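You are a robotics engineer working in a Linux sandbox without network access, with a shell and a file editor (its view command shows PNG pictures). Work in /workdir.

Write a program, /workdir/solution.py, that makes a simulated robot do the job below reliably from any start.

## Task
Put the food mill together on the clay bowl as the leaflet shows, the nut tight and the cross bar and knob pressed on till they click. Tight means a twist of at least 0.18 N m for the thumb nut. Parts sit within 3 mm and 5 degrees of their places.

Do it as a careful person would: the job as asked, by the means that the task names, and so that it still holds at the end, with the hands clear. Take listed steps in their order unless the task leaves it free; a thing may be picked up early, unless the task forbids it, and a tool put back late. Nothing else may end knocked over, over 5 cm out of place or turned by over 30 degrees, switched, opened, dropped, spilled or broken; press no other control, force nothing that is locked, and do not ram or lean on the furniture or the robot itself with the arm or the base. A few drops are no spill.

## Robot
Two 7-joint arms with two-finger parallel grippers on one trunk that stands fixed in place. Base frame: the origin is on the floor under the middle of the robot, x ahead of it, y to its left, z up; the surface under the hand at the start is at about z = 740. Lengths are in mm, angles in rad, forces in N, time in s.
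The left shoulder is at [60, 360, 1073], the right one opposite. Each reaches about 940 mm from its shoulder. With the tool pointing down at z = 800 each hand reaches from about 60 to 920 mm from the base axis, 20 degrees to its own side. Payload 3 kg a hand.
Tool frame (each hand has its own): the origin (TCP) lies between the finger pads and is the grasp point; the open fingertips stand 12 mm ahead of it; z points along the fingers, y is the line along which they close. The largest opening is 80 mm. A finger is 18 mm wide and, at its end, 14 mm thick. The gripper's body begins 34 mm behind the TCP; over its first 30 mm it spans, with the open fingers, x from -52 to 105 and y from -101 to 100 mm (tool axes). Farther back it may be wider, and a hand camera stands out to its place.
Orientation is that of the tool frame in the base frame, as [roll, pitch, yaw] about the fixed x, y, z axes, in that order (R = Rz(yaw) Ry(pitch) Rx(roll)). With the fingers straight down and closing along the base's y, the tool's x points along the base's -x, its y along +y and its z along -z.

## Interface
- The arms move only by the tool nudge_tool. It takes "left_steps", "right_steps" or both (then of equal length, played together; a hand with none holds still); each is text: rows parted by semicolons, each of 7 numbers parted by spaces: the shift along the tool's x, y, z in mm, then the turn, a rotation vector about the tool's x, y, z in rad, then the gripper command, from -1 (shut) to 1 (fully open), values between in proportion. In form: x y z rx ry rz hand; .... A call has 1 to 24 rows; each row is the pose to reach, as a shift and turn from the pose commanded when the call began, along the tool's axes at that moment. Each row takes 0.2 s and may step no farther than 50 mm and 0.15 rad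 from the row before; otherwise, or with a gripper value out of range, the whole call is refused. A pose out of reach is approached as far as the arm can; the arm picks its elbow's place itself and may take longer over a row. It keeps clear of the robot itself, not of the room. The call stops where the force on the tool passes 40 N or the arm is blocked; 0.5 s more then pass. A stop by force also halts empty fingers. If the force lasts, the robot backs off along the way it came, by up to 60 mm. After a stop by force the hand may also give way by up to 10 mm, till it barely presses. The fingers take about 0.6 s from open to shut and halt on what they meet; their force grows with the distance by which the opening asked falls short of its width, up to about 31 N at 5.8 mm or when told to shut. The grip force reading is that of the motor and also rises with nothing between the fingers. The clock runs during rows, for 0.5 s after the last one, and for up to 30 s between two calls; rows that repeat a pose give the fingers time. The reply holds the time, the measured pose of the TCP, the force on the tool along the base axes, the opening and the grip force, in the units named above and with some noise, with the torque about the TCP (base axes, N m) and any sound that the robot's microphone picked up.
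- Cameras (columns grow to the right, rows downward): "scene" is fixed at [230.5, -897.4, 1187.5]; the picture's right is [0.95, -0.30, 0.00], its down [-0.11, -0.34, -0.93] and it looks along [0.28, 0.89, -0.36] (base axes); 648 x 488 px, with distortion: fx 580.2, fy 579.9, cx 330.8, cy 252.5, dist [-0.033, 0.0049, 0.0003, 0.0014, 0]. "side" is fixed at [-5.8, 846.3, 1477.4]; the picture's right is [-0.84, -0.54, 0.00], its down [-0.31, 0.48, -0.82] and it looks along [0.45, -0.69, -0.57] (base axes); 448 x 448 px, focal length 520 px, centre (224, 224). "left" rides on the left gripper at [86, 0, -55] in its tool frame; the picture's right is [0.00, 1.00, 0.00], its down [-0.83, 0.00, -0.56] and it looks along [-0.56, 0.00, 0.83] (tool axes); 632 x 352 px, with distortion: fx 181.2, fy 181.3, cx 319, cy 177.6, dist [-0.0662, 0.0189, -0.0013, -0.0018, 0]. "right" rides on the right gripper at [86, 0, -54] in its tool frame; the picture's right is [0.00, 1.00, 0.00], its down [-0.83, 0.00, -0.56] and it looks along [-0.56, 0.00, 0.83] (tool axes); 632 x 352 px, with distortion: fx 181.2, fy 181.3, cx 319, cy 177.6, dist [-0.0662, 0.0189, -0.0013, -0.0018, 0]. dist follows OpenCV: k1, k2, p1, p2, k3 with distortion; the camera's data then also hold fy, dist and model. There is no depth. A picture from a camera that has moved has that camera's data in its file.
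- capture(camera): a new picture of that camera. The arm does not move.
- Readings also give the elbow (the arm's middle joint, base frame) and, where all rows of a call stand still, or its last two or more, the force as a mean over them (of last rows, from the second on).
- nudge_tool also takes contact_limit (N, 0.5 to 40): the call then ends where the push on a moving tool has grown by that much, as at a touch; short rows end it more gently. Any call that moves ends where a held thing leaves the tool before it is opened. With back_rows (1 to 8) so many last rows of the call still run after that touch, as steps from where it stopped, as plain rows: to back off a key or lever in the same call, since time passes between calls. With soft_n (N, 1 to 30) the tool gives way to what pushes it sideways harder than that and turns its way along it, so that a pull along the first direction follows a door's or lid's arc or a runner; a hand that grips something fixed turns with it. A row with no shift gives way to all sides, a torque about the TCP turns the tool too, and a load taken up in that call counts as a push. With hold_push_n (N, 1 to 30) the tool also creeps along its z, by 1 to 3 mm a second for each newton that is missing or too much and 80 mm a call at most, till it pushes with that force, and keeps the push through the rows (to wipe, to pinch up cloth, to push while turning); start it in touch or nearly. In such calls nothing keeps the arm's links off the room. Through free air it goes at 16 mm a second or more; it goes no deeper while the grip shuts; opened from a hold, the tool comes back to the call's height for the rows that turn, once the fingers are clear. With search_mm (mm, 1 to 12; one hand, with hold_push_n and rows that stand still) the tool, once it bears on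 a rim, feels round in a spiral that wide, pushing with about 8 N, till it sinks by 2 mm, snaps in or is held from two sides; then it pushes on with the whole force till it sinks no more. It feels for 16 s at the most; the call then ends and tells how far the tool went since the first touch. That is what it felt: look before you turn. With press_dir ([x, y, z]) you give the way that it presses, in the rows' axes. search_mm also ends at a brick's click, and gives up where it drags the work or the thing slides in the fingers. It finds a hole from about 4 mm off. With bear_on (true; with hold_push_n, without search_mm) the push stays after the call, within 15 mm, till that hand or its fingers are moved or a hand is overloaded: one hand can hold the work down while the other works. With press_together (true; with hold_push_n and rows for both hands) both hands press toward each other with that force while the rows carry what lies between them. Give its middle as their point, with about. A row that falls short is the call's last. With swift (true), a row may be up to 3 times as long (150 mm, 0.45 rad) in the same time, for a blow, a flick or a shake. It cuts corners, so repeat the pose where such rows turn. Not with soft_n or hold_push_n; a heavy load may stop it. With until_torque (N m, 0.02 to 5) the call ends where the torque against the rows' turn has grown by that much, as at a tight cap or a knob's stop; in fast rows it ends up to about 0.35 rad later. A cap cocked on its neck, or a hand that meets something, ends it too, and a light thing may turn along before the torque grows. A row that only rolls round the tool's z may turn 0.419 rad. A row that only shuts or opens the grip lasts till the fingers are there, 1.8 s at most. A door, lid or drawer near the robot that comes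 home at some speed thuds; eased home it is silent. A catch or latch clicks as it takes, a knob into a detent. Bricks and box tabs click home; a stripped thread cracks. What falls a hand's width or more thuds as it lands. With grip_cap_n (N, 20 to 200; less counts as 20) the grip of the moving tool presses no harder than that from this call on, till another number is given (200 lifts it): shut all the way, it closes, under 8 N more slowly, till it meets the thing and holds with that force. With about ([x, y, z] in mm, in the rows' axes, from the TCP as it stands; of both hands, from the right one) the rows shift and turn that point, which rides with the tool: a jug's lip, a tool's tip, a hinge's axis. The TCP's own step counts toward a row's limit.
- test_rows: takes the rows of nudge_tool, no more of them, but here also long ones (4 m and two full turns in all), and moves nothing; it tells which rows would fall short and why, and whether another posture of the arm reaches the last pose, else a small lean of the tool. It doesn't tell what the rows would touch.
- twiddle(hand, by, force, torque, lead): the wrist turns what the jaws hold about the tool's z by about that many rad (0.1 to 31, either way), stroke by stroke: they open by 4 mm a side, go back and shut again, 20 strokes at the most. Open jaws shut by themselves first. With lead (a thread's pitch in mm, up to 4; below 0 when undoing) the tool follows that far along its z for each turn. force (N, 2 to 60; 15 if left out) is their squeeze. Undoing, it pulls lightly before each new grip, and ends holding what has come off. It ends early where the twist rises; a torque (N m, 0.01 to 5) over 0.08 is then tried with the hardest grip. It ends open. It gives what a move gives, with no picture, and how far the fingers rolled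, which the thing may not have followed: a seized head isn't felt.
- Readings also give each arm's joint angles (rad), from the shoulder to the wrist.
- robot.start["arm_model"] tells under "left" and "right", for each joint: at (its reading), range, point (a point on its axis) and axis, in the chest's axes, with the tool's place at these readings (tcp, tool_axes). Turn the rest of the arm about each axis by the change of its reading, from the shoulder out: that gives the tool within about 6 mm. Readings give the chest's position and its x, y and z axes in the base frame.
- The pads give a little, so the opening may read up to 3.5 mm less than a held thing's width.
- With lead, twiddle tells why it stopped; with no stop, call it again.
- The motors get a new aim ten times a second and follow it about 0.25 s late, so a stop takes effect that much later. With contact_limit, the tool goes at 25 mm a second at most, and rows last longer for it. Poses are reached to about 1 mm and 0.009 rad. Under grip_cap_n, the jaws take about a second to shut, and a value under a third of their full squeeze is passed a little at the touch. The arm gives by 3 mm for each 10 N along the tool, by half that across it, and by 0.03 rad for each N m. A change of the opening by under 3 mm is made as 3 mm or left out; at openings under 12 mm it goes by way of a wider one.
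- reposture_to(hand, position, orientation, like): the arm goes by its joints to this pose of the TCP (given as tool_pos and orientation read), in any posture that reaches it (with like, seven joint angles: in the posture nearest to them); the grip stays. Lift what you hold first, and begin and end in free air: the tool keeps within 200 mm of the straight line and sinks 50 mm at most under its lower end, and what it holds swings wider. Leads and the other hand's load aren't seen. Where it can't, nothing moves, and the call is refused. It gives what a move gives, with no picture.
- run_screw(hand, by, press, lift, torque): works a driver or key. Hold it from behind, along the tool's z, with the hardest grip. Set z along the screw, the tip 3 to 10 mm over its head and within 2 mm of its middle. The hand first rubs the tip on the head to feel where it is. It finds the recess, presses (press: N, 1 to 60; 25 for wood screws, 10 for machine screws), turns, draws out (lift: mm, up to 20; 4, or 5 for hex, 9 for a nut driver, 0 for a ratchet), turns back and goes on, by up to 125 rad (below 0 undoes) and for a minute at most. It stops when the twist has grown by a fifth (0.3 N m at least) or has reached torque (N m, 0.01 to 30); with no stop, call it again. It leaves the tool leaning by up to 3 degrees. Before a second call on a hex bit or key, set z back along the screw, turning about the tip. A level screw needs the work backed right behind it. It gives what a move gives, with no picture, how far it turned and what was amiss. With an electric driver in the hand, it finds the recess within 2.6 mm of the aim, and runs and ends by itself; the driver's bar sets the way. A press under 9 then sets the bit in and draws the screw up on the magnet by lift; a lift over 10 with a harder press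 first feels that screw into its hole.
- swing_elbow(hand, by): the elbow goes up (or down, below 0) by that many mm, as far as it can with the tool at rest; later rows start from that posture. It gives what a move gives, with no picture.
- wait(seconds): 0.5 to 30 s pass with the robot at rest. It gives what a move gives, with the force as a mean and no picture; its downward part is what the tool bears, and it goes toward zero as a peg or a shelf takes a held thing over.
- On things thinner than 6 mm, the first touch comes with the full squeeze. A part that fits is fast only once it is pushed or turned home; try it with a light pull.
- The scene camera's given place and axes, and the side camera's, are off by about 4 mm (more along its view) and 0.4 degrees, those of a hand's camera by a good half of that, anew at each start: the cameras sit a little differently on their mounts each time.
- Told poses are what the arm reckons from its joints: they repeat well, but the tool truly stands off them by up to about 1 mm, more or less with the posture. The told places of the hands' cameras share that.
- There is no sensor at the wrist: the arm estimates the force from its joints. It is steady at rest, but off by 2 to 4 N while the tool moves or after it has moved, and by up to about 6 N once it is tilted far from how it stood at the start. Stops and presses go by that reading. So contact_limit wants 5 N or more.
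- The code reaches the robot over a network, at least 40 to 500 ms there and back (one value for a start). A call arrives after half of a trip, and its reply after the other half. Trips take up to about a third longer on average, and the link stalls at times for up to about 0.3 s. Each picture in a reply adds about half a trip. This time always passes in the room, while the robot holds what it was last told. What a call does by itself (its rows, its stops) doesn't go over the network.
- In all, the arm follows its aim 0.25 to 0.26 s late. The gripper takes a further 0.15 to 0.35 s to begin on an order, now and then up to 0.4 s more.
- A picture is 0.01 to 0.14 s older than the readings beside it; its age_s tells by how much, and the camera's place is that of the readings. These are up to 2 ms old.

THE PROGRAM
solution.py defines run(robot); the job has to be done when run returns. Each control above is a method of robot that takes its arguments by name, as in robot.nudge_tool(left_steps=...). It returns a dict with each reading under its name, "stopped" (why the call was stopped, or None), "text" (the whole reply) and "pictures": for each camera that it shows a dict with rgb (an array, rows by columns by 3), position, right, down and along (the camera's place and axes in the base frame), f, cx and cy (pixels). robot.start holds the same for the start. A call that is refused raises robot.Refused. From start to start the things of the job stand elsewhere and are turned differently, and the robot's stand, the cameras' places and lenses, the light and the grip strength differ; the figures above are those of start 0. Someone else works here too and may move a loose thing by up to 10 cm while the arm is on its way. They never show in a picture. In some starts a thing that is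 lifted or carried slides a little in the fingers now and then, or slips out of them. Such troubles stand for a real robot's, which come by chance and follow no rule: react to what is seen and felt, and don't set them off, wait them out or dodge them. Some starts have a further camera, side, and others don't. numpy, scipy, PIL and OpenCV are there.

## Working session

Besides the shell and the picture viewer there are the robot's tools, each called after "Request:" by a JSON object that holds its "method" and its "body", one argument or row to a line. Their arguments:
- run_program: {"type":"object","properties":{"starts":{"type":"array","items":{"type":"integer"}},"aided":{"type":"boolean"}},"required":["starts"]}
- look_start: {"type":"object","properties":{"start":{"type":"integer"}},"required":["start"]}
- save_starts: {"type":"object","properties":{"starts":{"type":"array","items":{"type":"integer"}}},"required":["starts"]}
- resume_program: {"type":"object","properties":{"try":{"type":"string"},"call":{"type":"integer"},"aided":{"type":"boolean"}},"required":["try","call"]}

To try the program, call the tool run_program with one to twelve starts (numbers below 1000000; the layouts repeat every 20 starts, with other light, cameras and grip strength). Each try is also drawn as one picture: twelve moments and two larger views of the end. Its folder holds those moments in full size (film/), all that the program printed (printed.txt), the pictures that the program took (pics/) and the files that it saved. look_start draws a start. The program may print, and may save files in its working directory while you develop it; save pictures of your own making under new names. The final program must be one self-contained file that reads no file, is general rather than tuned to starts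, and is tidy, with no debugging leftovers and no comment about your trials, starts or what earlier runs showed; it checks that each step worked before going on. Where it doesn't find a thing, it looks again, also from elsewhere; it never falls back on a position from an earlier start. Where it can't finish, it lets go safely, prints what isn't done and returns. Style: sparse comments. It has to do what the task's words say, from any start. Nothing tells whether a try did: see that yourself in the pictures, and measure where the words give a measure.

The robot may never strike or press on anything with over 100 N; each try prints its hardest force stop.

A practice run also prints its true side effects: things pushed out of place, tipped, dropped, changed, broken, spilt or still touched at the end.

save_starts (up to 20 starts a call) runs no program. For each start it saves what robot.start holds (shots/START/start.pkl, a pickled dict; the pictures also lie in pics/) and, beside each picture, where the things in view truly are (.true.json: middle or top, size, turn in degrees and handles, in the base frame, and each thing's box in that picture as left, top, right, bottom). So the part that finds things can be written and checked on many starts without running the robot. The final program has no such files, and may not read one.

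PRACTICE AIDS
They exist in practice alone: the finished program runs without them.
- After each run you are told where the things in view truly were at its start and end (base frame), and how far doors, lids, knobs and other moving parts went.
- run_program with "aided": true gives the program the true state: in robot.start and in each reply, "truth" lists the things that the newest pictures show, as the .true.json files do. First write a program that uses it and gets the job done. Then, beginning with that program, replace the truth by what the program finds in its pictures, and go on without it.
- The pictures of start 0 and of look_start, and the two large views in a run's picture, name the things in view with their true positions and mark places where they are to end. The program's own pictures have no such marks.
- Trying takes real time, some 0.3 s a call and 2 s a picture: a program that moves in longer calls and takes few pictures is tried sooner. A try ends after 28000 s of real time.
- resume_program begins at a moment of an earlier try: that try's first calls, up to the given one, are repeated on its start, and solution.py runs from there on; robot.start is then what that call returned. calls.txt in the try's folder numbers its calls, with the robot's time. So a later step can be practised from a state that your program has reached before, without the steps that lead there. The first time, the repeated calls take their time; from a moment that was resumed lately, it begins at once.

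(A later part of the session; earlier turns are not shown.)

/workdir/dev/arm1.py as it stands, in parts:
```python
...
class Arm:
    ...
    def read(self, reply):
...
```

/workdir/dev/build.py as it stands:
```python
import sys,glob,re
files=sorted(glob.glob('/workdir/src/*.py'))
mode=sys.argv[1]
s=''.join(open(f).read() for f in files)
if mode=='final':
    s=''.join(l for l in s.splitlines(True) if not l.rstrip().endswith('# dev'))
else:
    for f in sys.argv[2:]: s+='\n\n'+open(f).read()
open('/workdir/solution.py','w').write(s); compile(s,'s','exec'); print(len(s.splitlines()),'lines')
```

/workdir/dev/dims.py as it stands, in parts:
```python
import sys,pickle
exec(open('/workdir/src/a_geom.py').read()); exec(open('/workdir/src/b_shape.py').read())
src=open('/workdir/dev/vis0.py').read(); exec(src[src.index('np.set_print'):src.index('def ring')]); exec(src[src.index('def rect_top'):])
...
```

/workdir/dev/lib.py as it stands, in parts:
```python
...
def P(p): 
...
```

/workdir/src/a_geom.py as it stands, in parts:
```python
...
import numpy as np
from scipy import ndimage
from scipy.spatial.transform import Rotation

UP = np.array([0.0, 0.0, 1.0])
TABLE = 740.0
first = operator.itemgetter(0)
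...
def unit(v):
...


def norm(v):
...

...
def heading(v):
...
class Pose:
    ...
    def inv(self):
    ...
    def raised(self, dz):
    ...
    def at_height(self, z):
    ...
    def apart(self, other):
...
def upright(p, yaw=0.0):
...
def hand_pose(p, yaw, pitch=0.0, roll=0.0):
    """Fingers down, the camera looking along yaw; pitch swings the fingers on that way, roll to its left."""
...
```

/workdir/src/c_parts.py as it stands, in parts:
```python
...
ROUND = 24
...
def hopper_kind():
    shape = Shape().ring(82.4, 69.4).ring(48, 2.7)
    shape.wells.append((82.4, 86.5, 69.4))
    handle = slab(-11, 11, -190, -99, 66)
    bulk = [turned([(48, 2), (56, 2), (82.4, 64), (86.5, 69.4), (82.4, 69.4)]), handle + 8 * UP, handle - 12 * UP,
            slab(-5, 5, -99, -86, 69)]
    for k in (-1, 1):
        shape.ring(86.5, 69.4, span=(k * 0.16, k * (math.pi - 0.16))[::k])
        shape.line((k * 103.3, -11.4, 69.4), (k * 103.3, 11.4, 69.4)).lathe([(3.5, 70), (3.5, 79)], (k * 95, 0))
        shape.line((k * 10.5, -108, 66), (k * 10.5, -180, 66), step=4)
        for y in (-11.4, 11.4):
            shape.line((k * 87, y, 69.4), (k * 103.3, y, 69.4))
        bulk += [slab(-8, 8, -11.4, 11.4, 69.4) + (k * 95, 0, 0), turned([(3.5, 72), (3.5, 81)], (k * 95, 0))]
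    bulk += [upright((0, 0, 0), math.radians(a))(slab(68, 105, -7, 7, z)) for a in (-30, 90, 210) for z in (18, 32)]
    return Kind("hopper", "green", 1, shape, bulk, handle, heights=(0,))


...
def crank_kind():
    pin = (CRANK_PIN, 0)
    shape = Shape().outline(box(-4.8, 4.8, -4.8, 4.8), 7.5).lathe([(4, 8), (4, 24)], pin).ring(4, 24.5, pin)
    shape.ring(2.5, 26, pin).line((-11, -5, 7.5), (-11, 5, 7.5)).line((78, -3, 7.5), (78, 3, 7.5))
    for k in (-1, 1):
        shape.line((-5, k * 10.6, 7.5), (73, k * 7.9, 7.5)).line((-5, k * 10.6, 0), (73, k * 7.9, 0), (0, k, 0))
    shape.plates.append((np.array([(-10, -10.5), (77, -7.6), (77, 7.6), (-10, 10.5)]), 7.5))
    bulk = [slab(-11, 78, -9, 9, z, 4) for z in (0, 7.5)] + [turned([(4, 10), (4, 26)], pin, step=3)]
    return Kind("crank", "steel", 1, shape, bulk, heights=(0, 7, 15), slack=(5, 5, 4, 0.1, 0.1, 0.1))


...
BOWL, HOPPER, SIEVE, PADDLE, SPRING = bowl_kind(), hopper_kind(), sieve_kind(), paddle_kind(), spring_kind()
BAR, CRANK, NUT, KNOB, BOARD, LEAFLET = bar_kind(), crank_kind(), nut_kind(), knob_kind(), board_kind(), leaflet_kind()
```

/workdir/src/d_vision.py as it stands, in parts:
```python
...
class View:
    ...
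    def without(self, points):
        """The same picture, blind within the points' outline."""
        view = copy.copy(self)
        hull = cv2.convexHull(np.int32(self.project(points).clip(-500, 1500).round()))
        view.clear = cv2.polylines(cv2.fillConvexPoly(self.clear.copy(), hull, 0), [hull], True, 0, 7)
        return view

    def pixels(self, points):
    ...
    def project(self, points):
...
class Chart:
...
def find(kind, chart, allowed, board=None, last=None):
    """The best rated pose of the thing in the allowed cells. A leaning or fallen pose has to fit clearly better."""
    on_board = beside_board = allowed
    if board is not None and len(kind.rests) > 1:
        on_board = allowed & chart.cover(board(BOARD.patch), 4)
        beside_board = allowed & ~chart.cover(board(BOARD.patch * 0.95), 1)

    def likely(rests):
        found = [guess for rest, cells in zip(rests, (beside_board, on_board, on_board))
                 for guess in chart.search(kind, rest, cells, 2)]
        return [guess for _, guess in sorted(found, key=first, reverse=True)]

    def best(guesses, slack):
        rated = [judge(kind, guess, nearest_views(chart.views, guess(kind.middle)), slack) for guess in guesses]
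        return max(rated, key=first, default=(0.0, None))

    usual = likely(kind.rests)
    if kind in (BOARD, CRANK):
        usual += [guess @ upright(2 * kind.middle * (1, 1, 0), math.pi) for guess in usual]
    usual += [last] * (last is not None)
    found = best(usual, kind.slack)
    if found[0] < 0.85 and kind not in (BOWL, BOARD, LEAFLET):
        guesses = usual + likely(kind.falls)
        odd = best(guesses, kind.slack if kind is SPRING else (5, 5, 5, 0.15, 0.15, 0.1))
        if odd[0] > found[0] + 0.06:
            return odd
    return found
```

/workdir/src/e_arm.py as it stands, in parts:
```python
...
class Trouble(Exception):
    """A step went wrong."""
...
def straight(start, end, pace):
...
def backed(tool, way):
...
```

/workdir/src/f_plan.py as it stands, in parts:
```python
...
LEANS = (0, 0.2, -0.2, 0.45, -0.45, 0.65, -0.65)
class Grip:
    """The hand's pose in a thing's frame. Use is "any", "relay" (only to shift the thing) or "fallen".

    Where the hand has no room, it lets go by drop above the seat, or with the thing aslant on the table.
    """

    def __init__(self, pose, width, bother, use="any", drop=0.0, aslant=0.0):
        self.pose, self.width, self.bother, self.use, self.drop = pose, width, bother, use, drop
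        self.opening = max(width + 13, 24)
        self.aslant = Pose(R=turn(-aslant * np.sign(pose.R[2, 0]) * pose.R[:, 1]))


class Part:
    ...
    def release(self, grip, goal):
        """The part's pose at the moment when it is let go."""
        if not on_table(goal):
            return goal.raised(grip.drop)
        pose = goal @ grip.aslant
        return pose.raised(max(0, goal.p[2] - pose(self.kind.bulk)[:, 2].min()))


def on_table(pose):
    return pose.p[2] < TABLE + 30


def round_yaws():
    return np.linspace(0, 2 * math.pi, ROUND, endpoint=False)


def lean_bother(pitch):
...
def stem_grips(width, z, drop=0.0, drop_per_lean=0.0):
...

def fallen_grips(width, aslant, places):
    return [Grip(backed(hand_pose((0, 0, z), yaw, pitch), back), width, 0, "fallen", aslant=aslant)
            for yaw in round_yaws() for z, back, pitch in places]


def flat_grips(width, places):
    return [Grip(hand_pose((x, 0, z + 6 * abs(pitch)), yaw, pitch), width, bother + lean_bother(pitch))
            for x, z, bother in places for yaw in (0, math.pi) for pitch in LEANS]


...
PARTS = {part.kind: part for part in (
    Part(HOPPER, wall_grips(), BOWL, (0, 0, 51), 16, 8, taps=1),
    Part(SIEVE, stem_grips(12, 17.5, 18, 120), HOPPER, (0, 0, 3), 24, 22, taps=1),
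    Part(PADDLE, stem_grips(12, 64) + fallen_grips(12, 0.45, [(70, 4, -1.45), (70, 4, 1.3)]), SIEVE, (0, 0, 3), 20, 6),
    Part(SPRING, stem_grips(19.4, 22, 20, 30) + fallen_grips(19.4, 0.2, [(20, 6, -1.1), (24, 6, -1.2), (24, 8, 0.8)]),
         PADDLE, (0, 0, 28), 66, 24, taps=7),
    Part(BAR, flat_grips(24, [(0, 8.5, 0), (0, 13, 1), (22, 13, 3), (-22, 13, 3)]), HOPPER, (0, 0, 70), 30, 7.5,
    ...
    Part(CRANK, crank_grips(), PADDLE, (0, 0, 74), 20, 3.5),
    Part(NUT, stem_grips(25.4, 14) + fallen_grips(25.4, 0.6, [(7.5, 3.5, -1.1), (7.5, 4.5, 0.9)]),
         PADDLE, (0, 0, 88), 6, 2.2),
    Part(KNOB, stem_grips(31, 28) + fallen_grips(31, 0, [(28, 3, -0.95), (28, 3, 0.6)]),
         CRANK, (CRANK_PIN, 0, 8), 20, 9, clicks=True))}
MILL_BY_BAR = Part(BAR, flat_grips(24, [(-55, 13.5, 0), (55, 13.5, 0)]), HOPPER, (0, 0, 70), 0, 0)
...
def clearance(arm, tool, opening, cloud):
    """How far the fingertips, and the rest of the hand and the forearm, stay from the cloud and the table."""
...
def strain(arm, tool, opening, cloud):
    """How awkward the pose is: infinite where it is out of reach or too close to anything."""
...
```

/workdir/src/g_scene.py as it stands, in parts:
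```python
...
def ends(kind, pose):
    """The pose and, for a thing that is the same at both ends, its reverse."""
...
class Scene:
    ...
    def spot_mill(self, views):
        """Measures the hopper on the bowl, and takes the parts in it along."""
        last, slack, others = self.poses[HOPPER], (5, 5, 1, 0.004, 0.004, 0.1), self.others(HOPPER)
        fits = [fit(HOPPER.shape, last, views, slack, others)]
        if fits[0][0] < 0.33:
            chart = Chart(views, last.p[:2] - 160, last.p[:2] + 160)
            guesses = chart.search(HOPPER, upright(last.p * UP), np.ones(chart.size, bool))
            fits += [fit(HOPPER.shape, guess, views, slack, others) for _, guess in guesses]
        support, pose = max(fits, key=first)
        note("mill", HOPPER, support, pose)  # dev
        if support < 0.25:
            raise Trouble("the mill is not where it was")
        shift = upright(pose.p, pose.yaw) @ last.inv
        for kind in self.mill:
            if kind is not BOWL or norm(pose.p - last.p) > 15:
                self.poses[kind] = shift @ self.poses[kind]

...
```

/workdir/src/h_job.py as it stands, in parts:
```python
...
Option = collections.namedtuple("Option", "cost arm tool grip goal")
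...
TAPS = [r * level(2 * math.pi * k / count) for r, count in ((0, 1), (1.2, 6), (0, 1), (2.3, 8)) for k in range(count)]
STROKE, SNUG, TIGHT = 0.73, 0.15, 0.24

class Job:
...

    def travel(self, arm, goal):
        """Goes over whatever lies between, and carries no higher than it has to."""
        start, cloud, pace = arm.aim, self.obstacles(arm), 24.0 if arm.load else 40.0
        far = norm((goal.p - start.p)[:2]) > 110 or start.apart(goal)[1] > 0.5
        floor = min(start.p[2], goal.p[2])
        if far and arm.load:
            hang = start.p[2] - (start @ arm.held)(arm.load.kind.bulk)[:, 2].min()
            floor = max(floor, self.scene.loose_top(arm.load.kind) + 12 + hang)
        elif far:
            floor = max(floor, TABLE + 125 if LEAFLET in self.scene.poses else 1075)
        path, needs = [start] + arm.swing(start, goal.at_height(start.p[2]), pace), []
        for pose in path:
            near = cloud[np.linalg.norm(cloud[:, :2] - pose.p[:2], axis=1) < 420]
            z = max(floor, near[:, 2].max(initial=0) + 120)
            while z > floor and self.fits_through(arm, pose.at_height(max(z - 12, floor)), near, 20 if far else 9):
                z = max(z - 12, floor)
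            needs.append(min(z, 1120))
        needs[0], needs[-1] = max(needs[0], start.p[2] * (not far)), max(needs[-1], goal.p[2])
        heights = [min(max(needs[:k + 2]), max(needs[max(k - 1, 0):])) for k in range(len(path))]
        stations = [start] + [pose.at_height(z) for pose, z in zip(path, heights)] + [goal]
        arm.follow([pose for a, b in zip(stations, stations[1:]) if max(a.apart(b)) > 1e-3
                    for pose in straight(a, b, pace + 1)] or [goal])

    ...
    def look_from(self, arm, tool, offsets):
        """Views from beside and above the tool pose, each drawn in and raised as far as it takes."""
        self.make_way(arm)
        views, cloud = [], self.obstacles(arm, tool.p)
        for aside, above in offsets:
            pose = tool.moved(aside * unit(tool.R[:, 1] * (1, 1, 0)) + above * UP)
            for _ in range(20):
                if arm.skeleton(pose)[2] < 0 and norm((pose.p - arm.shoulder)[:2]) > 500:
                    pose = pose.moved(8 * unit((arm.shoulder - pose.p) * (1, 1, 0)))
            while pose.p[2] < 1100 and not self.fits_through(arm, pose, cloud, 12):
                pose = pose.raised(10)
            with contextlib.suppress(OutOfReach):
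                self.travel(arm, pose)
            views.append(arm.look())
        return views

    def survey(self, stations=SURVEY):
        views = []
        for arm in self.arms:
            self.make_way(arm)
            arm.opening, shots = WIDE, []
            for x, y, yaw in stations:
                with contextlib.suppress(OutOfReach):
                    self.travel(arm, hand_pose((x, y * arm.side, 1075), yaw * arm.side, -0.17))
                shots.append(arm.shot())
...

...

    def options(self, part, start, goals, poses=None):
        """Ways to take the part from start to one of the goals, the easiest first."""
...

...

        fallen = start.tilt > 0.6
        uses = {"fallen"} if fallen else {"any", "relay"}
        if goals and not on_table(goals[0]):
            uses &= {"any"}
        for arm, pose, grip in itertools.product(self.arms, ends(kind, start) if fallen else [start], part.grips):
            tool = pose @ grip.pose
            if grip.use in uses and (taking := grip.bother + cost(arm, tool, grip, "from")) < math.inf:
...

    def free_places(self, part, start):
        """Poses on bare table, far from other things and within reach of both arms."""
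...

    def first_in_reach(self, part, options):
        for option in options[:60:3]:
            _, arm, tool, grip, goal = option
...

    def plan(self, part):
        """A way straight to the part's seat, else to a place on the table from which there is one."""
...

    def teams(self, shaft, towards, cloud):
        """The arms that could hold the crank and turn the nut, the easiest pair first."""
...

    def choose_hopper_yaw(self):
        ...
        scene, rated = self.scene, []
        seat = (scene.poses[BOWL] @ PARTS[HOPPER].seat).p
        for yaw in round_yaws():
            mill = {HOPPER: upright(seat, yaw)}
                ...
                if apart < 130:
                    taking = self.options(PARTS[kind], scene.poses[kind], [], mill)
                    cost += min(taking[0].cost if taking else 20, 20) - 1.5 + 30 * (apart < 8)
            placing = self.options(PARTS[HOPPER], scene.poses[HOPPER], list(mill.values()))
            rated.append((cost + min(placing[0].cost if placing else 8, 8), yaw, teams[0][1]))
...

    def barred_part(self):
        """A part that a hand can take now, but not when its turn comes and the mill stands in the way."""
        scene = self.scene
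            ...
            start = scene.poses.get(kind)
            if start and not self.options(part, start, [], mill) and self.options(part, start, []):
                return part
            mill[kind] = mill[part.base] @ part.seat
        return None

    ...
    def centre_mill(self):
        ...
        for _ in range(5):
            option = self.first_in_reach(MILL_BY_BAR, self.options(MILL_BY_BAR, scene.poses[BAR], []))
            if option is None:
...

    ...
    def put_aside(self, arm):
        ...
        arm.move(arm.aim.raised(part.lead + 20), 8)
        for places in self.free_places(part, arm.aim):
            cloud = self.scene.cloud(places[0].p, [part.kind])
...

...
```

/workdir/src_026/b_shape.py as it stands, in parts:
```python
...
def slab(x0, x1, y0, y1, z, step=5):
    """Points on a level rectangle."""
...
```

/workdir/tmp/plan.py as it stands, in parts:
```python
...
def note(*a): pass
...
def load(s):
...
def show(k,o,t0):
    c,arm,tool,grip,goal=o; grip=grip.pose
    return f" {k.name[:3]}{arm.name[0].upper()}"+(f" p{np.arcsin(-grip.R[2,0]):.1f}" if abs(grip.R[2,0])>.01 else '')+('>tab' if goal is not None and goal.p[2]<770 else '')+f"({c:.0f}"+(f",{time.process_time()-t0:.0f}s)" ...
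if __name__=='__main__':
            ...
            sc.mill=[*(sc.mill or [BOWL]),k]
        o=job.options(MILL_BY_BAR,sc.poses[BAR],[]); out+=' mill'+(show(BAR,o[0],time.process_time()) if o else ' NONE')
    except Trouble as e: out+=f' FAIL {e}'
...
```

```bash
cd /workdir && python3 - <<'E'
def sub(f,a,b,n=1):
    s=open('src/'+f).read(); assert s.count(a)>=1,(f,a); assert n==0 or s.count(a)==n,(f,a,s.count(a)); open('src/'+f,'w').write(s.replace(a,b))
sub('d_vision.py','''        """The same picture, blind within the points' outline."""
        view = copy.copy(self)
        hull = cv2.convexHull(np.int32(self.project(points).clip(-500, 1500).round()))
        view.clear = cv2.polylines(cv2.fillConvexPoly(self.clear.copy(), hull, 0), [hull], True, 0, 7)
        return view
''','''        """The same picture, blind round the points."""
        view, points = copy.copy(self), self.pose.inv(points)
        view.clear = self.clear.copy()
        for uv, depth in zip(np.int32(self.pixels(points).round()).tolist(), points[:, 2]):
            cv2.circle(view.clear, uv, round(2 + 4 * self.focal[0] / max(depth, 15)), 0, -1)
        return view
''')
sub('c_parts.py','''handle + 8 * UP, handle - 12 * UP,
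            slab(-5, 5, -99, -86, 69)]''','''slab(-5, 5, -99, -86, 69),
            handle + 8 * UP, handle - 2 * UP, handle - 12 * UP]''')
sub('c_parts.py','heights=(0, 7, 15), slack=(5, 5, 4, 0.1, 0.1, 0.1))','heights=(0, 7, 15))')
sub('d_vision.py','''    usual += [last] * (last is not None)
    found = best(usual, kind.slack)
    if found[0] < 0.85 and kind not in (BOWL, BOARD, LEAFLET):
        guesses = usual + likely(kind.falls)
''','''    known = [last] if last else []
    found = best(usual + [pose for pose in known if pose.tilt < 0.04], kind.slack)
    if (found[0] < 0.85 or kind is CRANK) and kind not in (BOWL, BOARD, LEAFLET):
        guesses = usual + known + likely(kind.falls)
''')
sub('a_geom.py','from scipy import ndimage\n','from scipy import ndimage\nfrom scipy.spatial import KDTree\n')
sub('f_plan.py','''Use is "any", "relay" (only to shift the thing) or "fallen".
''','''Use is "any", "relay" (only to shift the thing), or for a fallen one
    "raise" (to stand it up) and "drag" (to lay it elsewhere).
''')
sub('f_plan.py','max(0, goal.p[2] - pose(self.kind.bulk)[:, 2].min())','max(0, TABLE - pose(self.kind.bulk)[:, 2].min())')
sub('f_plan.py','''def fallen_grips(width, aslant, places):
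    return [Grip(backed(hand_pose((0, 0, z), yaw, pitch), back), width, 0, "fallen", aslant=aslant)
            for yaw in round_yaws() for z, back, pitch in places]
''','''def fallen_grips(kind, width, aslant, places):
    rest = kind.falls[0]
    middle = np.maximum(rest((0, 0, places[0][0])), (-1e3, -1e3, TABLE + 13.5))
    from_above = [hand_pose(middle + 6 * abs(pitch) * UP, heading(rest.R[:, 2]) + flip, pitch)
                  for flip in (0, math.pi) for pitch in LEANS]
    return [Grip(rest.inv @ hand, width, lean_bother(math.acos(-hand.R[2, 2])), "drag") for hand in from_above] + [
        Grip(backed(hand_pose((0, 0, z), yaw, pitch), back), width, 0, "raise", aslant=aslant)
        for yaw in round_yaws() for z, back, pitch in places]
''')
sub('f_plan.py','fallen_grips(12, 0.45, [(70, 4, -1.45), (70, 4, 1.3)]), SIEVE','fallen_grips(PADDLE, 12, 0.45, [(70, 4, -1.45), (70, 4, 1.3)]),\n         SIEVE')
sub('f_plan.py','stem_grips(19.4, 22, 20, 30) + fallen_grips(19.4, 0.2, [(20, 6, -1.1), (24, 6, -1.2), (24, 8, 0.8)]),\n         PADDLE','stem_grips(19.4, 22, 20, 30) +\n         fallen_grips(SPRING, 19.4, 0.2, [(20, 6, -1.1), (24, 6, -1.2), (24, 8, 0.8)]), PADDLE')
sub('f_plan.py','fallen_grips(25.4,','fallen_grips(NUT, 25.4,')
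sub('f_plan.py','fallen_grips(31,','fallen_grips(KNOB, 31,')
sub('f_plan.py','''def round_yaws():''','''def fallen(pose):
    return pose.tilt > 0.6


def round_yaws():''')
sub('h_job.py','''        fallen = start.tilt > 0.6
        uses = {"fallen"} if fallen else {"any", "relay"}
        if goals and not on_table(goals[0]):
            uses &= {"any"}
        for arm, pose, grip in itertools.product(self.arms, ends(kind, start) if fallen else [start], part.grips):
''','''        uses, starts = {"any", "relay"}, [start]
        if fallen(start):
            uses, starts = ({"drag"}, starts) if not goals or fallen(goals[0]) else ({"raise"}, ends(kind, start))
        if goals and not on_table(goals[0]):
            uses &= {"any"}
        for arm, pose, grip in itertools.product(self.arms, starts, part.grips):
''')
s=open('src/h_job.py').read()
a=s.index('    def free_places('); b=s.index('    def first_in_reach(')
s=s[:a]+'''    def free_places(self, kind, rest, near):
        """For a few spots of bare table, the poses in which the thing has room there. Handy spots come first."""
        scene, hull = self.scene, cv2.convexHull(np.float32(self.scene.table))
        cloud = np.vstack([scene.cloud(without=[kind])] + [seat(HOPPER.bulk) for seat in scene.seats(PARTS[HOPPER])])[::3]
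        tree, outline = KDTree(cloud[:, :2]), rest(kind.bulk[::3])
        rated, chosen = [], []
        for spot in itertools.product(range(300, 900, 35), range(-560, 561, 35)):
            room = (np.linalg.norm(cloud[:, :2] - spot, axis=1) - 0.7 * np.minimum(cloud[:, 2] - TABLE, 100)).min()
            reach = max(norm(arm.shoulder[:2] - spot) for arm in self.arms)
            if room > 25 and cv2.pointPolygonTest(hull, spot, True) > 70:
                rated.append((max(reach - 700, 0) - min(room, 110) + 0.1 * norm(near[:2] - spot), spot))
        for _, spot in sorted(rated):
            if len(chosen) < 6 and all(math.dist(spot, other) > 100 for other in chosen):
                spins = [upright((*spot, 0), yaw) for yaw in round_yaws()[::1 if kind.turns == ROUND else 2]]
                places = [spin @ rest for spin in spins if tree.query(spin(outline)[:, :2])[0].min() > 20]
                if places:
                    chosen.append(spot)
                    yield places

'''+s[b:]
a=s.index('    def plan('); b=s.index('    def teams(')
s=s[:a]+'''    def relays(self, part, start, rest, next_goals):
        """Ways to places on the table, where the part rests like that, from which there is a way on."""
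        relays = []
        for places in self.free_places(part.kind, rest, start.p):
            for goals in [places] if part.kind.turns == ROUND and not fallen(rest) else [[place] for place in places]:
                there = self.options(part, start, goals)
                if there and (onward := self.options(part, there[0].goal, next_goals(there[0].goal))):
                    relays += [option._replace(cost=option.cost + onward[0].cost) for option in there[:6]]
            if len(relays) > 10:
                break
        note("relays", part.kind, [(round(o[0], 1), o[1].name) for o in sorted(relays, key=first)[:2]])  # dev
        return relays

    def plan(self, part):
        """A way straight to the part's seat, else to a better place or posture on the table."""
        kind, start, seats = part.kind, self.scene.poses[part.kind], self.scene.seats(part)
        options = self.options(part, start, seats) if seats else []
        note("options", kind, [(round(o[0], 1), o[1].name) for o in options[:2]])  # dev
        if choice := self.first_in_reach(part, [option for option in options if option.cost < 8]):
            return choice
        options += self.relays(part, start, kind.rests[0], lambda _: seats)
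        if choice := self.first_in_reach(part, options):
            return choice
        if fallen(start) and kind.falls:
            options = self.relays(part, start, kind.falls[0],
                                  lambda place: [upright(place.at_height(TABLE).p, yaw) for yaw in round_yaws()])
            if choice := self.first_in_reach(part, options):
                return choice
        raise Trouble(f"there is no way to take the {kind.name}")

'''+s[b:]
open('src/h_job.py','w').write(s)
sub('h_job.py','for option in options[:60:3]:','for option in sorted(options, key=first)[:60:3]:')
sub('h_job.py','for places in self.free_places(part, arm.aim):','for places in self.free_places(part.kind, (part.kind.falls if grip.use == "drag" else part.kind.rests)[0], arm.aim.p):')
sub('h_job.py','''            if start and not self.options(part, start, [], mill) and self.options(part, start, []):
                return part
''','''            if start:
                now, later = (min([99] + [o.cost for o in self.options(part, start, [], poses)]) for poses in ({}, mill))
                if later > max(now + 2, 7):
                    return part
''')
sub('h_job.py','"""A part that a hand can take now, but not when its turn comes and the mill stands in the way."""','"""A part that a hand can take now, but hardly when its turn comes and the mill stands in the way."""')
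sub('h_job.py','def travel(self, arm, goal):','def travel(self, arm, goal, pause=0):')
sub('h_job.py','''for pose in straight(a, b, pace + 1)] or [goal])''','''for pose in straight(a, b, pace + 1)] + [goal] * pause or [goal])''')
sub('h_job.py','''                self.travel(arm, pose)
            views''','''                self.travel(arm, pose, pause=2)
            views''')
sub('h_job.py','yaw * arm.side, -0.17))','yaw * arm.side, -0.17), pause=2)')
sub('h_job.py','0.73, 0.15, 0.24','0.73, 0.15, 0.28')
sub('g_scene.py','''        if support < 0.25:
            raise Trouble("the bowl''','''        if support < 0.16:
            raise Trouble("the bowl''')
E
cat > tmp/fall.py <<'E'
__name__='x'
exec(open('tmp/plan.py').read())
rng=np.random.default_rng(int(sys.argv[1]))
for it in range(int(sys.argv[2])):
    s=rng.integers(20); kind=[PADDLE,SPRING,NUT,KNOB][it%4]
    job,sc=load(s); b=sc.poses[BOWL].p; sc.hopper_yaw=np.radians(270 if rng.random()<.6 else 100)
    for k,part in PARTS.items():
        if k is kind: break
        sc.poses[k]=sc.seats(part)[0]; sc.mill=[*(sc.mill or [BOWL]),k]
    p0=sc.poses[kind].p; cloud=sc.cloud(without=[kind]); cloud=cloud[cloud[:,2]<790]
    for _ in range(200):
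        p=p0+unit(b-p0)*rng.uniform(0,200)+rng.normal(0,35,3); pose=upright((*p[:2],0),rng.uniform(0,6.3))@kind.falls[0]
        if KDTree(cloud[:,:2]).query(pose(kind.bulk)[:,:2])[0].min()>4: break
    sc.poses[kind]=pose; out=f'{s} {P(pose)} room {KDTree(cloud[:,:2]).query(pose(kind.bulk)[:,:2])[0].min():.0f} mill {norm((pose.p-b)[:2]):.0f}'
    try:
        for _ in range(4):
            t0=time.process_time(); o=job.plan(part); sc.poses[kind]=o.goal; out+=show(kind,o,t0)+o.grip.use
            if o.goal.p[2]>770: break
    except Trouble as e: out+=f' FAIL {e} {time.process_time()-t0:.0f}s'
    print(out,flush=True)
E
(OMP_NUM_THREADS=1 timeout 500 python3 tmp/fall.py 1 16 > tmp/det_a.txt 2>&1 &) ; OMP_NUM_THREADS=1 timeout 500 python3 tmp/fall.py 2 16 > tmp/det_b.txt 2>&1; sleep 15; cat tmp/det_a.txt tmp/det_b.txt
```

```text
9 (561.8 -17.1 782.2 y-165.7 t115.4) room 37 mill 175 FAIL there is no way to take the paddle 4s
10 (588.5 185.5 749.7 y145.5 t90.0) room 10 mill 38 FAIL there is no way to take the spring 19s
18 (613.5 8.8 752.7 y-9.9 t90.0) room 13 mill 243 FAIL there is no way to take the nut 11s
4 (631.1 -155.9 751.5 y-28.9 t80.8) room 13 mill 337 FAIL there is no way to take the knob 9s
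8 (665.8 -94.2 782.2 y69.2 t115.4) room 27 mill 157 FAIL there is no way to take the paddle 9s
0 (324.5 -177.8 749.7 y-100.1 t90.0) room 28 mill 303 sprL p-1.2>tab(7,5s)raise sprL(3)any
8 (356.0 -272.8 752.7 y-124.0 t90.0) room 13 mill 384 nutL p0.9>tab(5,9s)raise nutL(2)any
16 (567.5 -199.3 751.5 y-163.8 t80.8) room 70 mill 223 knoR p1.4>tab(6,7s)drag knoR p-0.9>tab(6,9s)raise knoR(2)any
17 (597.6 -24.5 782.2 y-84.5 t115.4) room 27 mill 187 FAIL there is no way to take the paddle 6s
3 (471.2 -287.8 749.7 y164.6 t90.0) room 11 mill 476 FAIL there is no way to take the spring 5s
4 (614.5 94.6 752.7 y39.6 t90.0) room 13 mill 111 FAIL there is no way to take the nut 18s
11 (534.2 -136.2 751.5 y-9.3 t80.8) room 41 mill 225 knoR p-0.9>tab(6,8s)raise knoR(2)any
17 (607.4 -6.1 782.2 y-95.6 t115.4) room 25 mill 170 FAIL there is no way to take the paddle 6s
15 (564.9 -105.1 749.7 y-16.4 t90.0) room 23 mill 147 sprR p-1.2>tab(7,10s)raise sprR(3)any
16 (676.8 -303.0 752.7 y16.6 t90.0) room 21 mill 350 FAIL there is no way to take the nut 8s
3 (718.0 -195.1 751.5 y-15.6 t80.8) room 44 mill 326 knoR p-0.9>tab(6,8s)raise knoL(2)any
16 (608.6 -195.6 782.2 y54.2 t115.4) room 61 mill 226 FAIL there is no way to take the paddle 8s
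5 (599.1 70.7 749.7 y-113.4 t90.0) room 13 mill 34 FAIL there is no way to take the spring 22s
7 (787.5 -157.2 752.7 y114.8 t90.0) room 49 mill 218 nutR p-1.1>tab(6,7s)raise nutL(3)any
7 (698.6 -316.2 751.5 y72.9 t80.8) room 44 mill 382 knoR p-0.9>tab(6,7s)raise knoL(2)any
8 (677.5 -163.9 782.2 y-36.0 t115.4) room 11 mill 224 FAIL there is no way to take the paddle 9s
17 (509.7 -34.6 749.7 y-158.1 t90.0) room 7 mill 212 FAIL there is no way to take the spring 15s
2 (523.1 -119.1 752.7 y-32.7 t90.0) room 37 mill 151 nutL p0.9>tab(7,9s)raise nutR(2)any
14 (523.1 -462.2 751.5 y42.5 t80.8) room 55 mill 460 knoR p-0.9>tab(6,7s)raise knoR(2)any
2 (348.6 -10.4 782.2 y-38.2 t115.4) room 56 mill 188 FAIL there is no way to take the paddle 4s
19 (442.8 -278.4 749.7 y47.0 t90.0) room 13 mill 466 FAIL there is no way to take the spring 7s
5 (588.7 -152.9 752.7 y168.9 t90.0) room 105 mill 244 nutR p-1.1>tab(5,9s)raise nutL(2)any
3 (662.6 -5.4 751.5 y-126.8 t80.8) room 29 mill 140 FAIL there is no way to take the knob 19s
1 (613.9 18.4 782.2 y85.4 t115.4) room 66 mill 189 FAIL there is no way to take the paddle 6s
13 (739.9 -33.9 749.7 y-48.2 t90.0) room 21 mill 182 sprR p0.8>tab(9,4s)raise sprL(3)any
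17 (655.3 -36.7 752.7 y-136.2 t90.0) room 82 mill 210 nutR p1.6>tab(6,14s)drag nutR p-1.1>tab(6,9s)raise nutL(2)any
4 (623.0 -189.9 751.5 y71.0 t80.8) room 27 mill 372 knoR p-0.9>tab(6,7s)raise knoL(2)any
```

```bash
cd /workdir && cat > tmp/t2.py <<'E'
__name__='x'
exec(open('tmp/plan.py').read())
job,sc=load(11); arm=job.arms[1]; part=PARTS[PADDLE]
start=upright((500,-300,0),0)@PADDLE.falls[0]; print(P(start),start.R[:,2]); cloud=start(PADDLE.bulk); print(cloud.min(0),cloud.max(0), start((0,0,70)),start((0,0,92)))
for g in part.grips:
    if g.use in('raise','drag'):
        t=start@g.pose
        if t.R[2,2]<-.3 and abs(t.R[2,1])<.2:
            up=upright((500,-300,740)); rel=part.release(g,up); t2=(rel@g.pose).raised(3)
            print(g.use,P(t),'%.2f'%t.R[2,2],np.round(clearance(arm,t,g.opening,cloud),1),'| place',P(t2),np.round(clearance(arm,t2,g.opening,np.zeros((0,3))),1))
E
python3 tmp/t2.py
```

```text
(537.9 -317.0 782.2 y0.0 t115.4) [-0.82  0.37 -0.43]
[ 460.49 -359.81  740.  ] [ 552.12 -266.72  822.48] [ 480.22 -291.12  752.15] [ 462.09 -282.98  742.71]
drag (480.2 -291.1 753.5 y153.4 t180.0) -1.00 [3.5 4. ] | place (501.1 -300.5 812.4 y155.8 t64.6) [ 48.3 -98.1]
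drag (480.2 -291.1 754.7 y155.8 t168.5) -0.98 [3. 0.] | place (502.1 -300.9 811.9 y155.8 t53.1) [  43.1 -134.1]
drag (480.2 -291.1 754.7 y155.8 t168.5) -0.98 [ 3. 14.] | place (502.1 -300.9 811.9 y155.8 t76.1) [ 53.5 -56.3]
drag (480.2 -291.1 756.2 y155.8 t154.2) -0.90 [3.1 0. ] | place (503.3 -301.5 811.3 y155.8 t38.8) [  38.2 -167.4]
drag (480.2 -291.1 756.2 y155.8 t154.2) -0.90 [ 3.1 21.5] | place (503.3 -301.5 811.3 y155.8 t90.4) [ 60.8 -41.3]
drag (480.2 -291.1 757.4 y155.8 t142.8) -0.80 [ 3.7 -6.3] | place (504.3 -301.9 810.7 y155.8 t27.4) [  35.7 -183.5]
drag (480.2 -291.1 757.4 y155.8 t142.8) -0.80 [ 3.7 19.4] | place (504.3 -301.9 810.7 y155.8 t101.8) [ 59.4 -26.7]
drag (480.2 -291.1 753.5 y-16.7 t180.0) -1.00 [3.5 0. ] | place (501.1 -300.5 812.4 y-24.2 t64.6) [ 48.3 -80. ]
drag (480.2 -291.1 754.7 y-24.2 t168.5) -0.98 [3.  2.2] | place (502.1 -300.9 811.9 y-24.2 t76.1) [ 53.5 -36.9]
drag (480.2 -291.1 754.7 y-24.2 t168.5) -0.98 [3. 0.] | place (502.1 -300.9 811.9 y-24.2 t53.1) [  43.1 -118.1]
drag (480.2 -291.1 756.2 y-24.2 t154.2) -0.90 [ 3.1 11.6] | place (503.3 -301.5 811.3 y-24.2 t90.4) [60.8 19.5]
drag (480.2 -291.1 756.2 y-24.2 t154.2) -0.90 [3.1 0. ] | place (503.3 -301.5 811.3 y-24.2 t38.8) [  38.2 -154.9]
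drag (480.2 -291.1 757.4 y-24.2 t142.8) -0.80 [ 3.7 -6.3] | place (504.3 -301.9 810.7 y-24.2 t101.8) [59.4 28.5]
drag (480.2 -291.1 757.4 y-24.2 t142.8) -0.80 [3.7 0. ] | place (504.3 -301.9 810.7 y-24.2 t27.4) [  35.7 -174.3]
raise (477.7 -290.4 755.2 y172.3 t138.7) -0.75 [-1.  10.4] | place (476.2 -286.3 825.6 y150.0 t131.3) [71.9 39.3]
raise (478.1 -289.5 755.1 y130.0 t138.1) -0.74 [-2.3  8.8] | place (473.5 -292.9 827.8 y165.0 t131.3) [74.1 41.5]
raise (478.1 -290.6 755.5 y-3.8 t147.2) -0.84 [-0.4  1.3] | place (476.5 -286.5 825.1 y-30.0 t122.7) [71.7 64.1]
raise (478.6 -289.7 755.5 y-56.0 t146.5) -0.83 [-1.7  0.9] | place (473.8 -293.0 827.3 y-15.0 t122.7) [73.9 66.2]
```

```bash
cd /workdir && python3 - <<'E'
def sub(f,a,b,n=1):
    s=open('src/'+f).read(); assert s.count(a)>=1,(f,a); assert n==0 or s.count(a)==n,(f,a,s.count(a)); open('src/'+f,'w').write(s.replace(a,b))
s=open('src/f_plan.py').read()
a=s.index('def fallen_grips('); b=s.index('def flat_grips(')
s=s[:a]+'''def fallen_grips(kind, width, aslant, places):
    """Slanting grips across the axis to stand the thing up; from above, also end to end, to get it out of a corner."""
    rest, length = kind.falls[0], 2 * kind.middle[2]
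    grips = [Grip(backed(hand_pose((0, 0, z), heading(rest.R[2]) + flip, pitch), back), width, 0, "raise", aslant=aslant)
             for flip in (0, math.pi) for z, back, pitch in places]
    holds = [(places[0][0], 0, width)] + [(length / 2, math.pi / 2, length)] * (kind.turns == ROUND)
    for (z, skew, span), flip, pitch, (lift, play) in itertools.product(holds, (0, math.pi), LEANS, ((0, 13), (4, 7))):
        place = rest((0, 0, z))
        hand = hand_pose((*place[:2], TABLE + 13.5 + lift + 6 * abs(pitch)), heading(rest.R[:, 2]) + skew + flip, pitch)
        grips.append(Grip(rest.inv @ hand, span, lean_bother(pitch) + skew + lift / 2, "drag", play=play))
    return grips


'''+s[b:]
open('src/f_plan.py','w').write(s)
sub('f_plan.py','drop=0.0, aslant=0.0):\n        self.pose','drop=0.0, aslant=0.0, play=13):\n        self.pose')
sub('f_plan.py','self.opening = max(width + 13, 24)','self.opening = max(width, 11) + play')
s=open('tmp/fall.py').read()
s=s.replace("cloud=sc.cloud(without=[kind]); cloud=cloud[cloud[:,2]<790]","cloud=sc.cloud(without=[kind]); T=KDTree(cloud); B=sc.poses[BOARD]")
s=s.replace("        if KDTree(cloud[:,:2]).query(pose(kind.bulk)[:,:2])[0].min()>4: break","""        q=np.abs(B.inv(pose(kind.middle))); on=q[0]<130 and q[1]<70
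        if on: pose=pose.raised(7)
        pts=pose(kind.bulk); pts=pts[pts[:,2]>750] if on else pts
        if T.query(pts)[0].min()>3 and norm((pose.p-b)[:2])>90: break""")
s=s.replace("room {KDTree(cloud[:,:2]).query(pose(kind.bulk)[:,:2])[0].min():.0f}","{'ON' if on else ''} room {KDTree(cloud[cloud[:,2]>749-9*(not on)][:,:2]).query(pose(kind.bulk)[:,:2])[0].min():.0f}")
s=s.replace("{time.process_time()-t0:.0f}s'\n    print","{time.process_time()-t0:.0f}s take{len(job.options(part,sc.poses[kind],[]))}'\n    print")
open('tmp/fall.py','w').write(s)
E
(OMP_NUM_THREADS=1 timeout 500 python3 tmp/fall.py 1 20 > tmp/det_a.txt 2>&1 &) ; OMP_NUM_THREADS=1 timeout 500 python3 tmp/fall.py 2 20 > tmp/det_b.txt 2>&1; sleep 15; cat tmp/det_a.txt tmp/det_b.txt | sed 's/there is no way to take the//' | sort -k9
```

```text
19 (558.5 -179.2 758.5 y-8.2 t80.8) ON room 10 mill 330 knoR p-0.9>tab(5,8s)raise knoL(2)any
19 (542.2 -190.4 756.7 y19.0 t90.0) ON room 6 mill 345 sprR>tab(13)drag sprR p-1.2>tab(8,7s)raise sprL(3)any
5 (482.6 1.6 749.7 y-114.6 t90.0)  room 22 mill 126 FAIL  spring 66s take0
5 (619.3 -39.0 782.2 y-12.2 t115.4)  room 0 mill 138 FAIL  paddle 2s take0
10 (658.7 73.2 749.7 y7.2 t90.0)  room 48 mill 154 FAIL  spring 45s take0
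13 (655.3 -19.9 751.5 y135.4 t80.8)  room 17 mill 157 FAIL  knob 66s take0
2 (383.6 -31.4 782.2 y4.6 t115.4)  room 1 mill 161 padR p1.3>tab(8,7s)raise padR(4)any
5 (632.0 -69.0 782.2 y93.9 t115.4)  room 37 mill 170 FAIL  paddle 1s take8
15 (616.0 -124.7 782.2 y152.0 t115.4)  room 30 mill 172 FAIL  paddle 1s take6
17 (576.7 -10.7 752.7 y-21.7 t90.0)  room 66 mill 174 nutL p0.9>tab(6,7s)raise nutL(2)any
15 (435.2 -74.6 751.5 y-98.4 t80.8)  room 21 mill 179 knoL p-0.9>tab(7,9s)raise knoL(2)any
7 (582.3 78.4 782.2 y69.5 t115.4)  room 46 mill 185 padL p1.3>tab(9,10s)raise padL(5)any
13 (610.8 -43.7 751.5 y-126.9 t80.8)  room 66 mill 191 knoR>tab(8,15s)drag knoR p-0.9>tab(6,9s)raise knoL(2)any
16 (608.6 -195.6 782.2 y54.2 t115.4)  room 61 mill 226 padL p1.3>tab(9,18s)raise padR(4)any
9 (643.6 -60.7 782.2 y66.7 t115.4)  room 62 mill 243 FAIL  paddle 1s take18
15 (697.3 -168.8 782.2 y-36.0 t115.4)  room 13 mill 245 FAIL  paddle 2s take6
9 (563.4 -95.0 782.2 y-61.2 t115.4)  room 0 mill 252 FAIL  paddle 1s take4
9 (588.4 -105.0 752.7 y-82.6 t90.0)  room 54 mill 266 nutR p0.9>tab(5,7s)raise nutR(2)any
13 (686.1 -133.5 749.7 y160.9 t90.0)  room 63 mill 270 sprR p-1.1>tab(8,8s)raise sprL(3)any
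16 (568.9 -263.2 751.5 y81.8 t80.8)  room 93 mill 287 knoR p1.4>tab(6,11s)drag knoR p-0.9>tab(6,4s)raise knoR(2)any
4 (705.0 -121.8 751.5 y169.6 t80.8)  room 52 mill 298 knoR>tab(8,10s)drag knoR p-0.9>tab(6,8s)raise knoL(2)any
5 (503.0 -200.5 752.7 y53.4 t90.0)  room 20 mill 299 nutR p0.9>tab(5,9s)raise nutR(2)any
9 (594.1 -149.1 752.7 y158.2 t90.0)  room 65 mill 311 nutR p0.9>tab(6,6s)raise nutR(2)any
16 (527.6 -303.1 751.5 y122.4 t80.8)  room 47 mill 327 knoR p-0.9>tab(7,9s)raise knoL(2)any
9 (594.8 -174.2 752.7 y94.7 t90.0)  room 77 mill 335 nutR p0.9>tab(5,5s)raise nutR(2)any
1 (655.4 -124.9 752.7 y-51.3 t90.0)  room 59 mill 336 nutL p0.9>tab(6,8s)raise nutL(2)any
9 (615.1 -208.6 752.7 y-19.3 t90.0)  room 82 mill 373 nutR p0.9>tab(5,5s)raise nutR(2)any
6 (649.9 -386.3 751.5 y-31.7 t80.8)  room 48 mill 405 knoR p-0.9>tab(6,8s)raise knoR(2)any
12 (716.1 -247.0 749.7 y-117.8 t90.0)  room 20 mill 413 FAIL  spring 21s take0
15 (630.9 -430.2 752.7 y161.2 t90.0)  room 107 mill 475 nutR p0.9>tab(5,7s)raise nutR(2)any
14 (404.5 -83.6 749.7 y8.8 t90.0)  room 0 mill 92 FAIL  spring 61s take0
10 (645.2 133.1 749.7 y-64.1 t90.0)  room 0 mill 93 FAIL  spring 59s take0
10 (619.5 124.6 749.7 y119.0 t90.0)  room 0 mill 94 FAIL  spring 59s take0
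```

```bash
cd /workdir && python3 - <<'E'
def sub(f,a,b,n=1):
    s=open('src/'+f).read(); assert s.count(a)>=1,(f,a); assert n==0 or s.count(a)==n,(f,a,s.count(a)); open('src/'+f,'w').write(s.replace(a,b))
s=open('src/h_job.py').read()
a=s.index('    def options('); b=s.index('    def free_places(')
s=s[:a]+'''    def takings(self, part, start, poses=None):
        """Ways to grip the part where it lies, the easiest first."""
        kind, options = part.kind, []
        cloud = self.scene.cloud(start.p, poses={**(poses or {}), kind: start})
        for arm, grip in itertools.product(self.arms, part.grips):
            if (grip.use in ("raise", "drag")) == fallen(start):
                for pose in ends(kind, start) if grip.use == "raise" else [start]:
                    tool = pose @ grip.pose
                    cost = grip.bother + strain(arm, tool, grip.opening, cloud)
                    if cost < math.inf:
                        cost += 1.5 * sum(np.all(np.less(tool.apart(other), (30, 0.4))) for other in self.tried)
                        options.append(Option(cost, arm, tool, grip, None))
        return sorted(options, key=first)

    def placings(self, part, takings, goals, poses=None):
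        """Those of the takings that can bring the part to one of the goals, the easiest first."""
        if not goals:
            return takings
        uses = {"drag"} if fallen(goals[0]) else {"any", "relay", "raise"} if on_table(goals[0]) else {"any"}
        cloud, costs, options = self.scene.cloud(goals[0].p, [part.kind], poses), {}, []

        def rated(arm, grip, goal):
            tool = (part.release(grip, goal) @ grip.pose).raised(3)
            key = (arm.name, grip.opening, *np.round([*tool.p, *30 * tool.R.ravel()]))
            if key not in costs:
                costs[key] = strain(arm, tool, grip.opening, cloud)
            return costs[key], goal

        for taking in (taking for taking in takings if taking.grip.use in uses):
            cost, goal = min((rated(taking.arm, taking.grip, goal) for goal in goals), key=first)
            if cost < math.inf:
                options.append(taking._replace(cost=taking.cost + cost, goal=goal))
        return sorted(options, key=first)

'''+s[b:]
a=s.index('    def relays('); b=s.index('    def teams(')
s=s[:a]+'''    def relays(self, part, takings, rest, next_goals):
        """Ways to places on the table, where the part rests like that, from which there is a way on."""
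        relays = []
        for places in self.free_places(part.kind, rest, self.scene.poses[part.kind].p):
            for goals in [places] if part.kind.turns == ROUND and not fallen(rest) else [[place] for place in places[::2]]:
                there = self.placings(part, takings, goals)[:6]
                onward = there and self.placings(part, self.takings(part, there[0].goal), next_goals(there[0].goal))
                relays += [option._replace(cost=option.cost + best.cost) for option in there for best in onward[:1]]
            if len(relays) > 10:
                break
        note("relays", part.kind, [(round(o[0], 1), o[1].name) for o in sorted(relays, key=first)[:2]])  # dev
        return relays

    def plan(self, part):
        """A way straight to the part's seat, else to a better place or posture on the table."""
        kind, start, seats = part.kind, self.scene.poses[part.kind], self.scene.seats(part)
        takings = self.takings(part, start)
        options = self.placings(part, takings, seats) if seats else []
        note("options", kind, len(takings), [(round(o[0], 1), o[1].name) for o in options[:2]])  # dev
        choice = self.first_in_reach(part, [option for option in options if option.cost < 8])
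        if takings and not choice:
            choice = self.first_in_reach(part, options + self.relays(part, takings, kind.rests[0], lambda _: seats))
        if takings and not choice and fallen(start):
            choice = self.first_in_reach(part, self.relays(
                part, takings, kind.falls[0], lambda place: [upright((*place.p[:2], TABLE), yaw) for yaw in round_yaws()]))
        if not choice:
            raise Trouble(f"there is no way to take the {kind.name}")
        return choice

'''+s[b:]
open('src/h_job.py','w').write(s)
sub('h_job.py','taking = self.options(PARTS[kind], scene.poses[kind], [], mill)','taking = self.takings(PARTS[kind], scene.poses[kind], mill)')
sub('h_job.py','''        seat = (scene.poses[BOWL] @ PARTS[HOPPER].seat).p
''','''        seat, takings = (scene.poses[BOWL] @ PARTS[HOPPER].seat).p, self.takings(PARTS[HOPPER], scene.poses[HOPPER])
''')
sub('h_job.py','self.options(PARTS[HOPPER], scene.poses[HOPPER], list(mill.values()))','self.placings(PARTS[HOPPER], takings, list(mill.values()))')
sub('h_job.py','self.options(part, start, [], poses)','self.takings(part, start, poses)')
sub('h_job.py','self.options(MILL_BY_BAR, scene.poses[BAR], [])','self.takings(MILL_BY_BAR, scene.poses[BAR])')
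sub('f_plan.py','pose.p[2] < TABLE + 30','pose.p[2] < TABLE + 45')
sub('h_job.py','''spins = [upright((*spot, 0), yaw) for yaw in round_yaws()[::1 if kind.turns == ROUND else 2]]''','''spins = [upright((*spot, 0), yaw) for yaw in round_yaws()]''')
s=open('tmp/fall.py').read()
s=s.replace("job.options(part,sc.poses[kind],[])","job.takings(part,sc.poses[kind])").replace("o.goal.p[2]>770","not on_table(o.goal)").replace("[:2])>90","[:2])>115")
open('tmp/fall.py','w').write(s)
s=open('tmp/plan.py').read()
s=s.replace("job.options(MILL_BY_BAR,sc.poses[BAR],[])","job.takings(MILL_BY_BAR,sc.poses[BAR])").replace("goal.p[2]<770","on_table(goal)")
open('tmp/plan.py','w').write(s)
E
(OMP_NUM_THREADS=1 timeout 500 python3 tmp/fall.py 1 32 > tmp/det_a.txt 2>&1 &) ; OMP_NUM_THREADS=1 timeout 500 python3 tmp/fall.py 2 32 > tmp/det_b.txt 2>&1; sleep 15; cat tmp/det_a.txt tmp/det_b.txt | wc -l;  cat tmp/det_a.txt tmp/det_b.txt | sed 's/there is no way to take the//' | grep -E 'FAIL|Error|pad'
```

```text
64
9 (563.4 -95.0 782.2 y-61.2 t115.4)  room 0 mill 252 padR p1.3>tab(8,3s)drag padR p1.3>tab(8,16s)raise padR(4)any
8 (665.8 -94.2 782.2 y69.2 t115.4)  room 17 mill 157 padL p1.3>tab(9,12s)raise padR(4)any
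6 (858.7 39.5 782.2 y2.1 t115.4)  room 55 mill 221 FAIL  paddle 0s take0
8 (591.3 -144.8 782.2 y-74.4 t115.4)  room 7 mill 183 FAIL  paddle 0s take0
5 (512.9 -18.0 749.7 y141.7 t90.0)  room 0 mill 123 FAIL  spring 1s take0
0 (658.0 -56.5 782.2 y46.1 t115.4)  room 0 mill 248 padR p1.3>tab(9,11s)raise padR(4)any
13 (680.2 -98.1 782.2 y-15.6 t115.4)  room 33 mill 234 FAIL  paddle 0s take0
7 (568.0 44.2 782.2 y47.7 t115.4)  room 4 mill 199 padL p1.3>tab(9,9s)raise padL(5)any
8 (598.2 -147.6 782.2 y-57.7 t115.4)  room 0 mill 186 FAIL  paddle 0s take0
16 (608.6 -195.6 782.2 y54.2 t115.4)  room 61 mill 226 padL p1.3>tab(9,18s)raise padR(4)any
5 (482.6 1.6 749.7 y-114.6 t90.0)  room 22 mill 126 FAIL  spring 1s take0
15 (697.3 -168.8 782.2 y-36.0 t115.4)  room 13 mill 245 padR p1.3>tab(8,2s)drag padR p1.3>tab(8,13s)raise padR(4)any
10 (658.7 73.2 749.7 y7.2 t90.0)  room 48 mill 154 FAIL  spring 0s take0
2 (383.6 -31.4 782.2 y4.6 t115.4)  room 1 mill 161 padR p1.3>tab(8,7s)raise padR(4)any
9 (643.6 -60.7 782.2 y66.7 t115.4)  room 62 mill 243 padL p1.3>tab(9,3s)drag padR p1.3>tab(8,14s)raise padR(4)any
7 (582.3 78.4 782.2 y69.5 t115.4)  room 46 mill 185 padL p1.3>tab(9,9s)raise padL(5)any
12 (716.1 -247.0 749.7 y-117.8 t90.0)  room 20 mill 413 FAIL  spring 0s take0
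16 (563.8 -123.9 782.2 y-8.9 t115.4)  room 0 mill 148 FAIL  paddle 0s take0
13 (648.2 -18.9 782.2 y55.4 t115.4)  room 36 mill 157 padL p1.3>tab(9,11s)raise padL(4)any
15 (618.4 -79.6 749.7 y-135.2 t90.0)  room 1 mill 130 FAIL  spring 1s take0
4 (738.8 7.1 752.7 y127.5 t90.0)  room 20 mill 176 FAIL  nut 0s take0
18 (671.7 84.1 782.2 y116.7 t115.4)  room 34 mill 223 padL p1.3>tab(9,2s)drag padL p1.3>tab(9,14s)raise padL(4)any
```

```bash
cd /workdir && python3 - <<'E'
s=open('src/h_job.py').read()
a='for places in self.free_places(part.kind, (part.kind.falls if grip.use == "drag" else part.kind.rests)[0], arm.aim.p):'
assert a in s
s=s.replace("        "+a,'''        rest = (part.kind.falls if grip.use == "drag" else part.kind.rests)[0]
        for places in self.free_places(part.kind, rest, arm.aim.p):''')
open('src/h_job.py','w').write(s)
E
(OMP_NUM_THREADS=1 python3 tmp/plan.py 0 2 > tmp/det_a.txt 2>&1 &) ; OMP_NUM_THREADS=1 python3 tmp/plan.py 6 17 4; cat tmp/det_a.txt; python3 dev/build.py dev dev/hooks.py
```

```text
6 yaw 300 17s: BARRED padL p-0.7>tab(12,6s) yaw 105 29s: hopL(2) sieL(4) padL(4) sprR(3) barR(3) craR p-0.5(7) nutR(2) knoR(2) mill barR(2)
17 yaw 270 17s: hopL(3) sieL(4) padL(4) sprL(3) barL p0.2(3) craR>tab(7,10s) craL(2) nutR(3) knoL(2) mill barL(1)
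4 yaw 255 7s: hopL(3) sieL(5) padR p0.2(6) sprL p-1.2>tab(7,4s) sprL(3) barL(3) craR p0.2(4) nutL p0.2(4) knoR(3) mill barL(1)
0 yaw 285 21s: hopL(2) sieR(4) padR(4) sprL(3) barR(3) craR>tab(6,8s) craR(2) nutR(2) knoR(2) mill barL(2)
2 yaw 255 17s: BARRED craL p-0.2>tab(7,3s) yaw 90 19s: hopL(3) sieR(4) padR(4) sprR(3) barL(3) craR(2) nutR(2) knoR p-0.5(5) mill barR(1)
1802 lines
```

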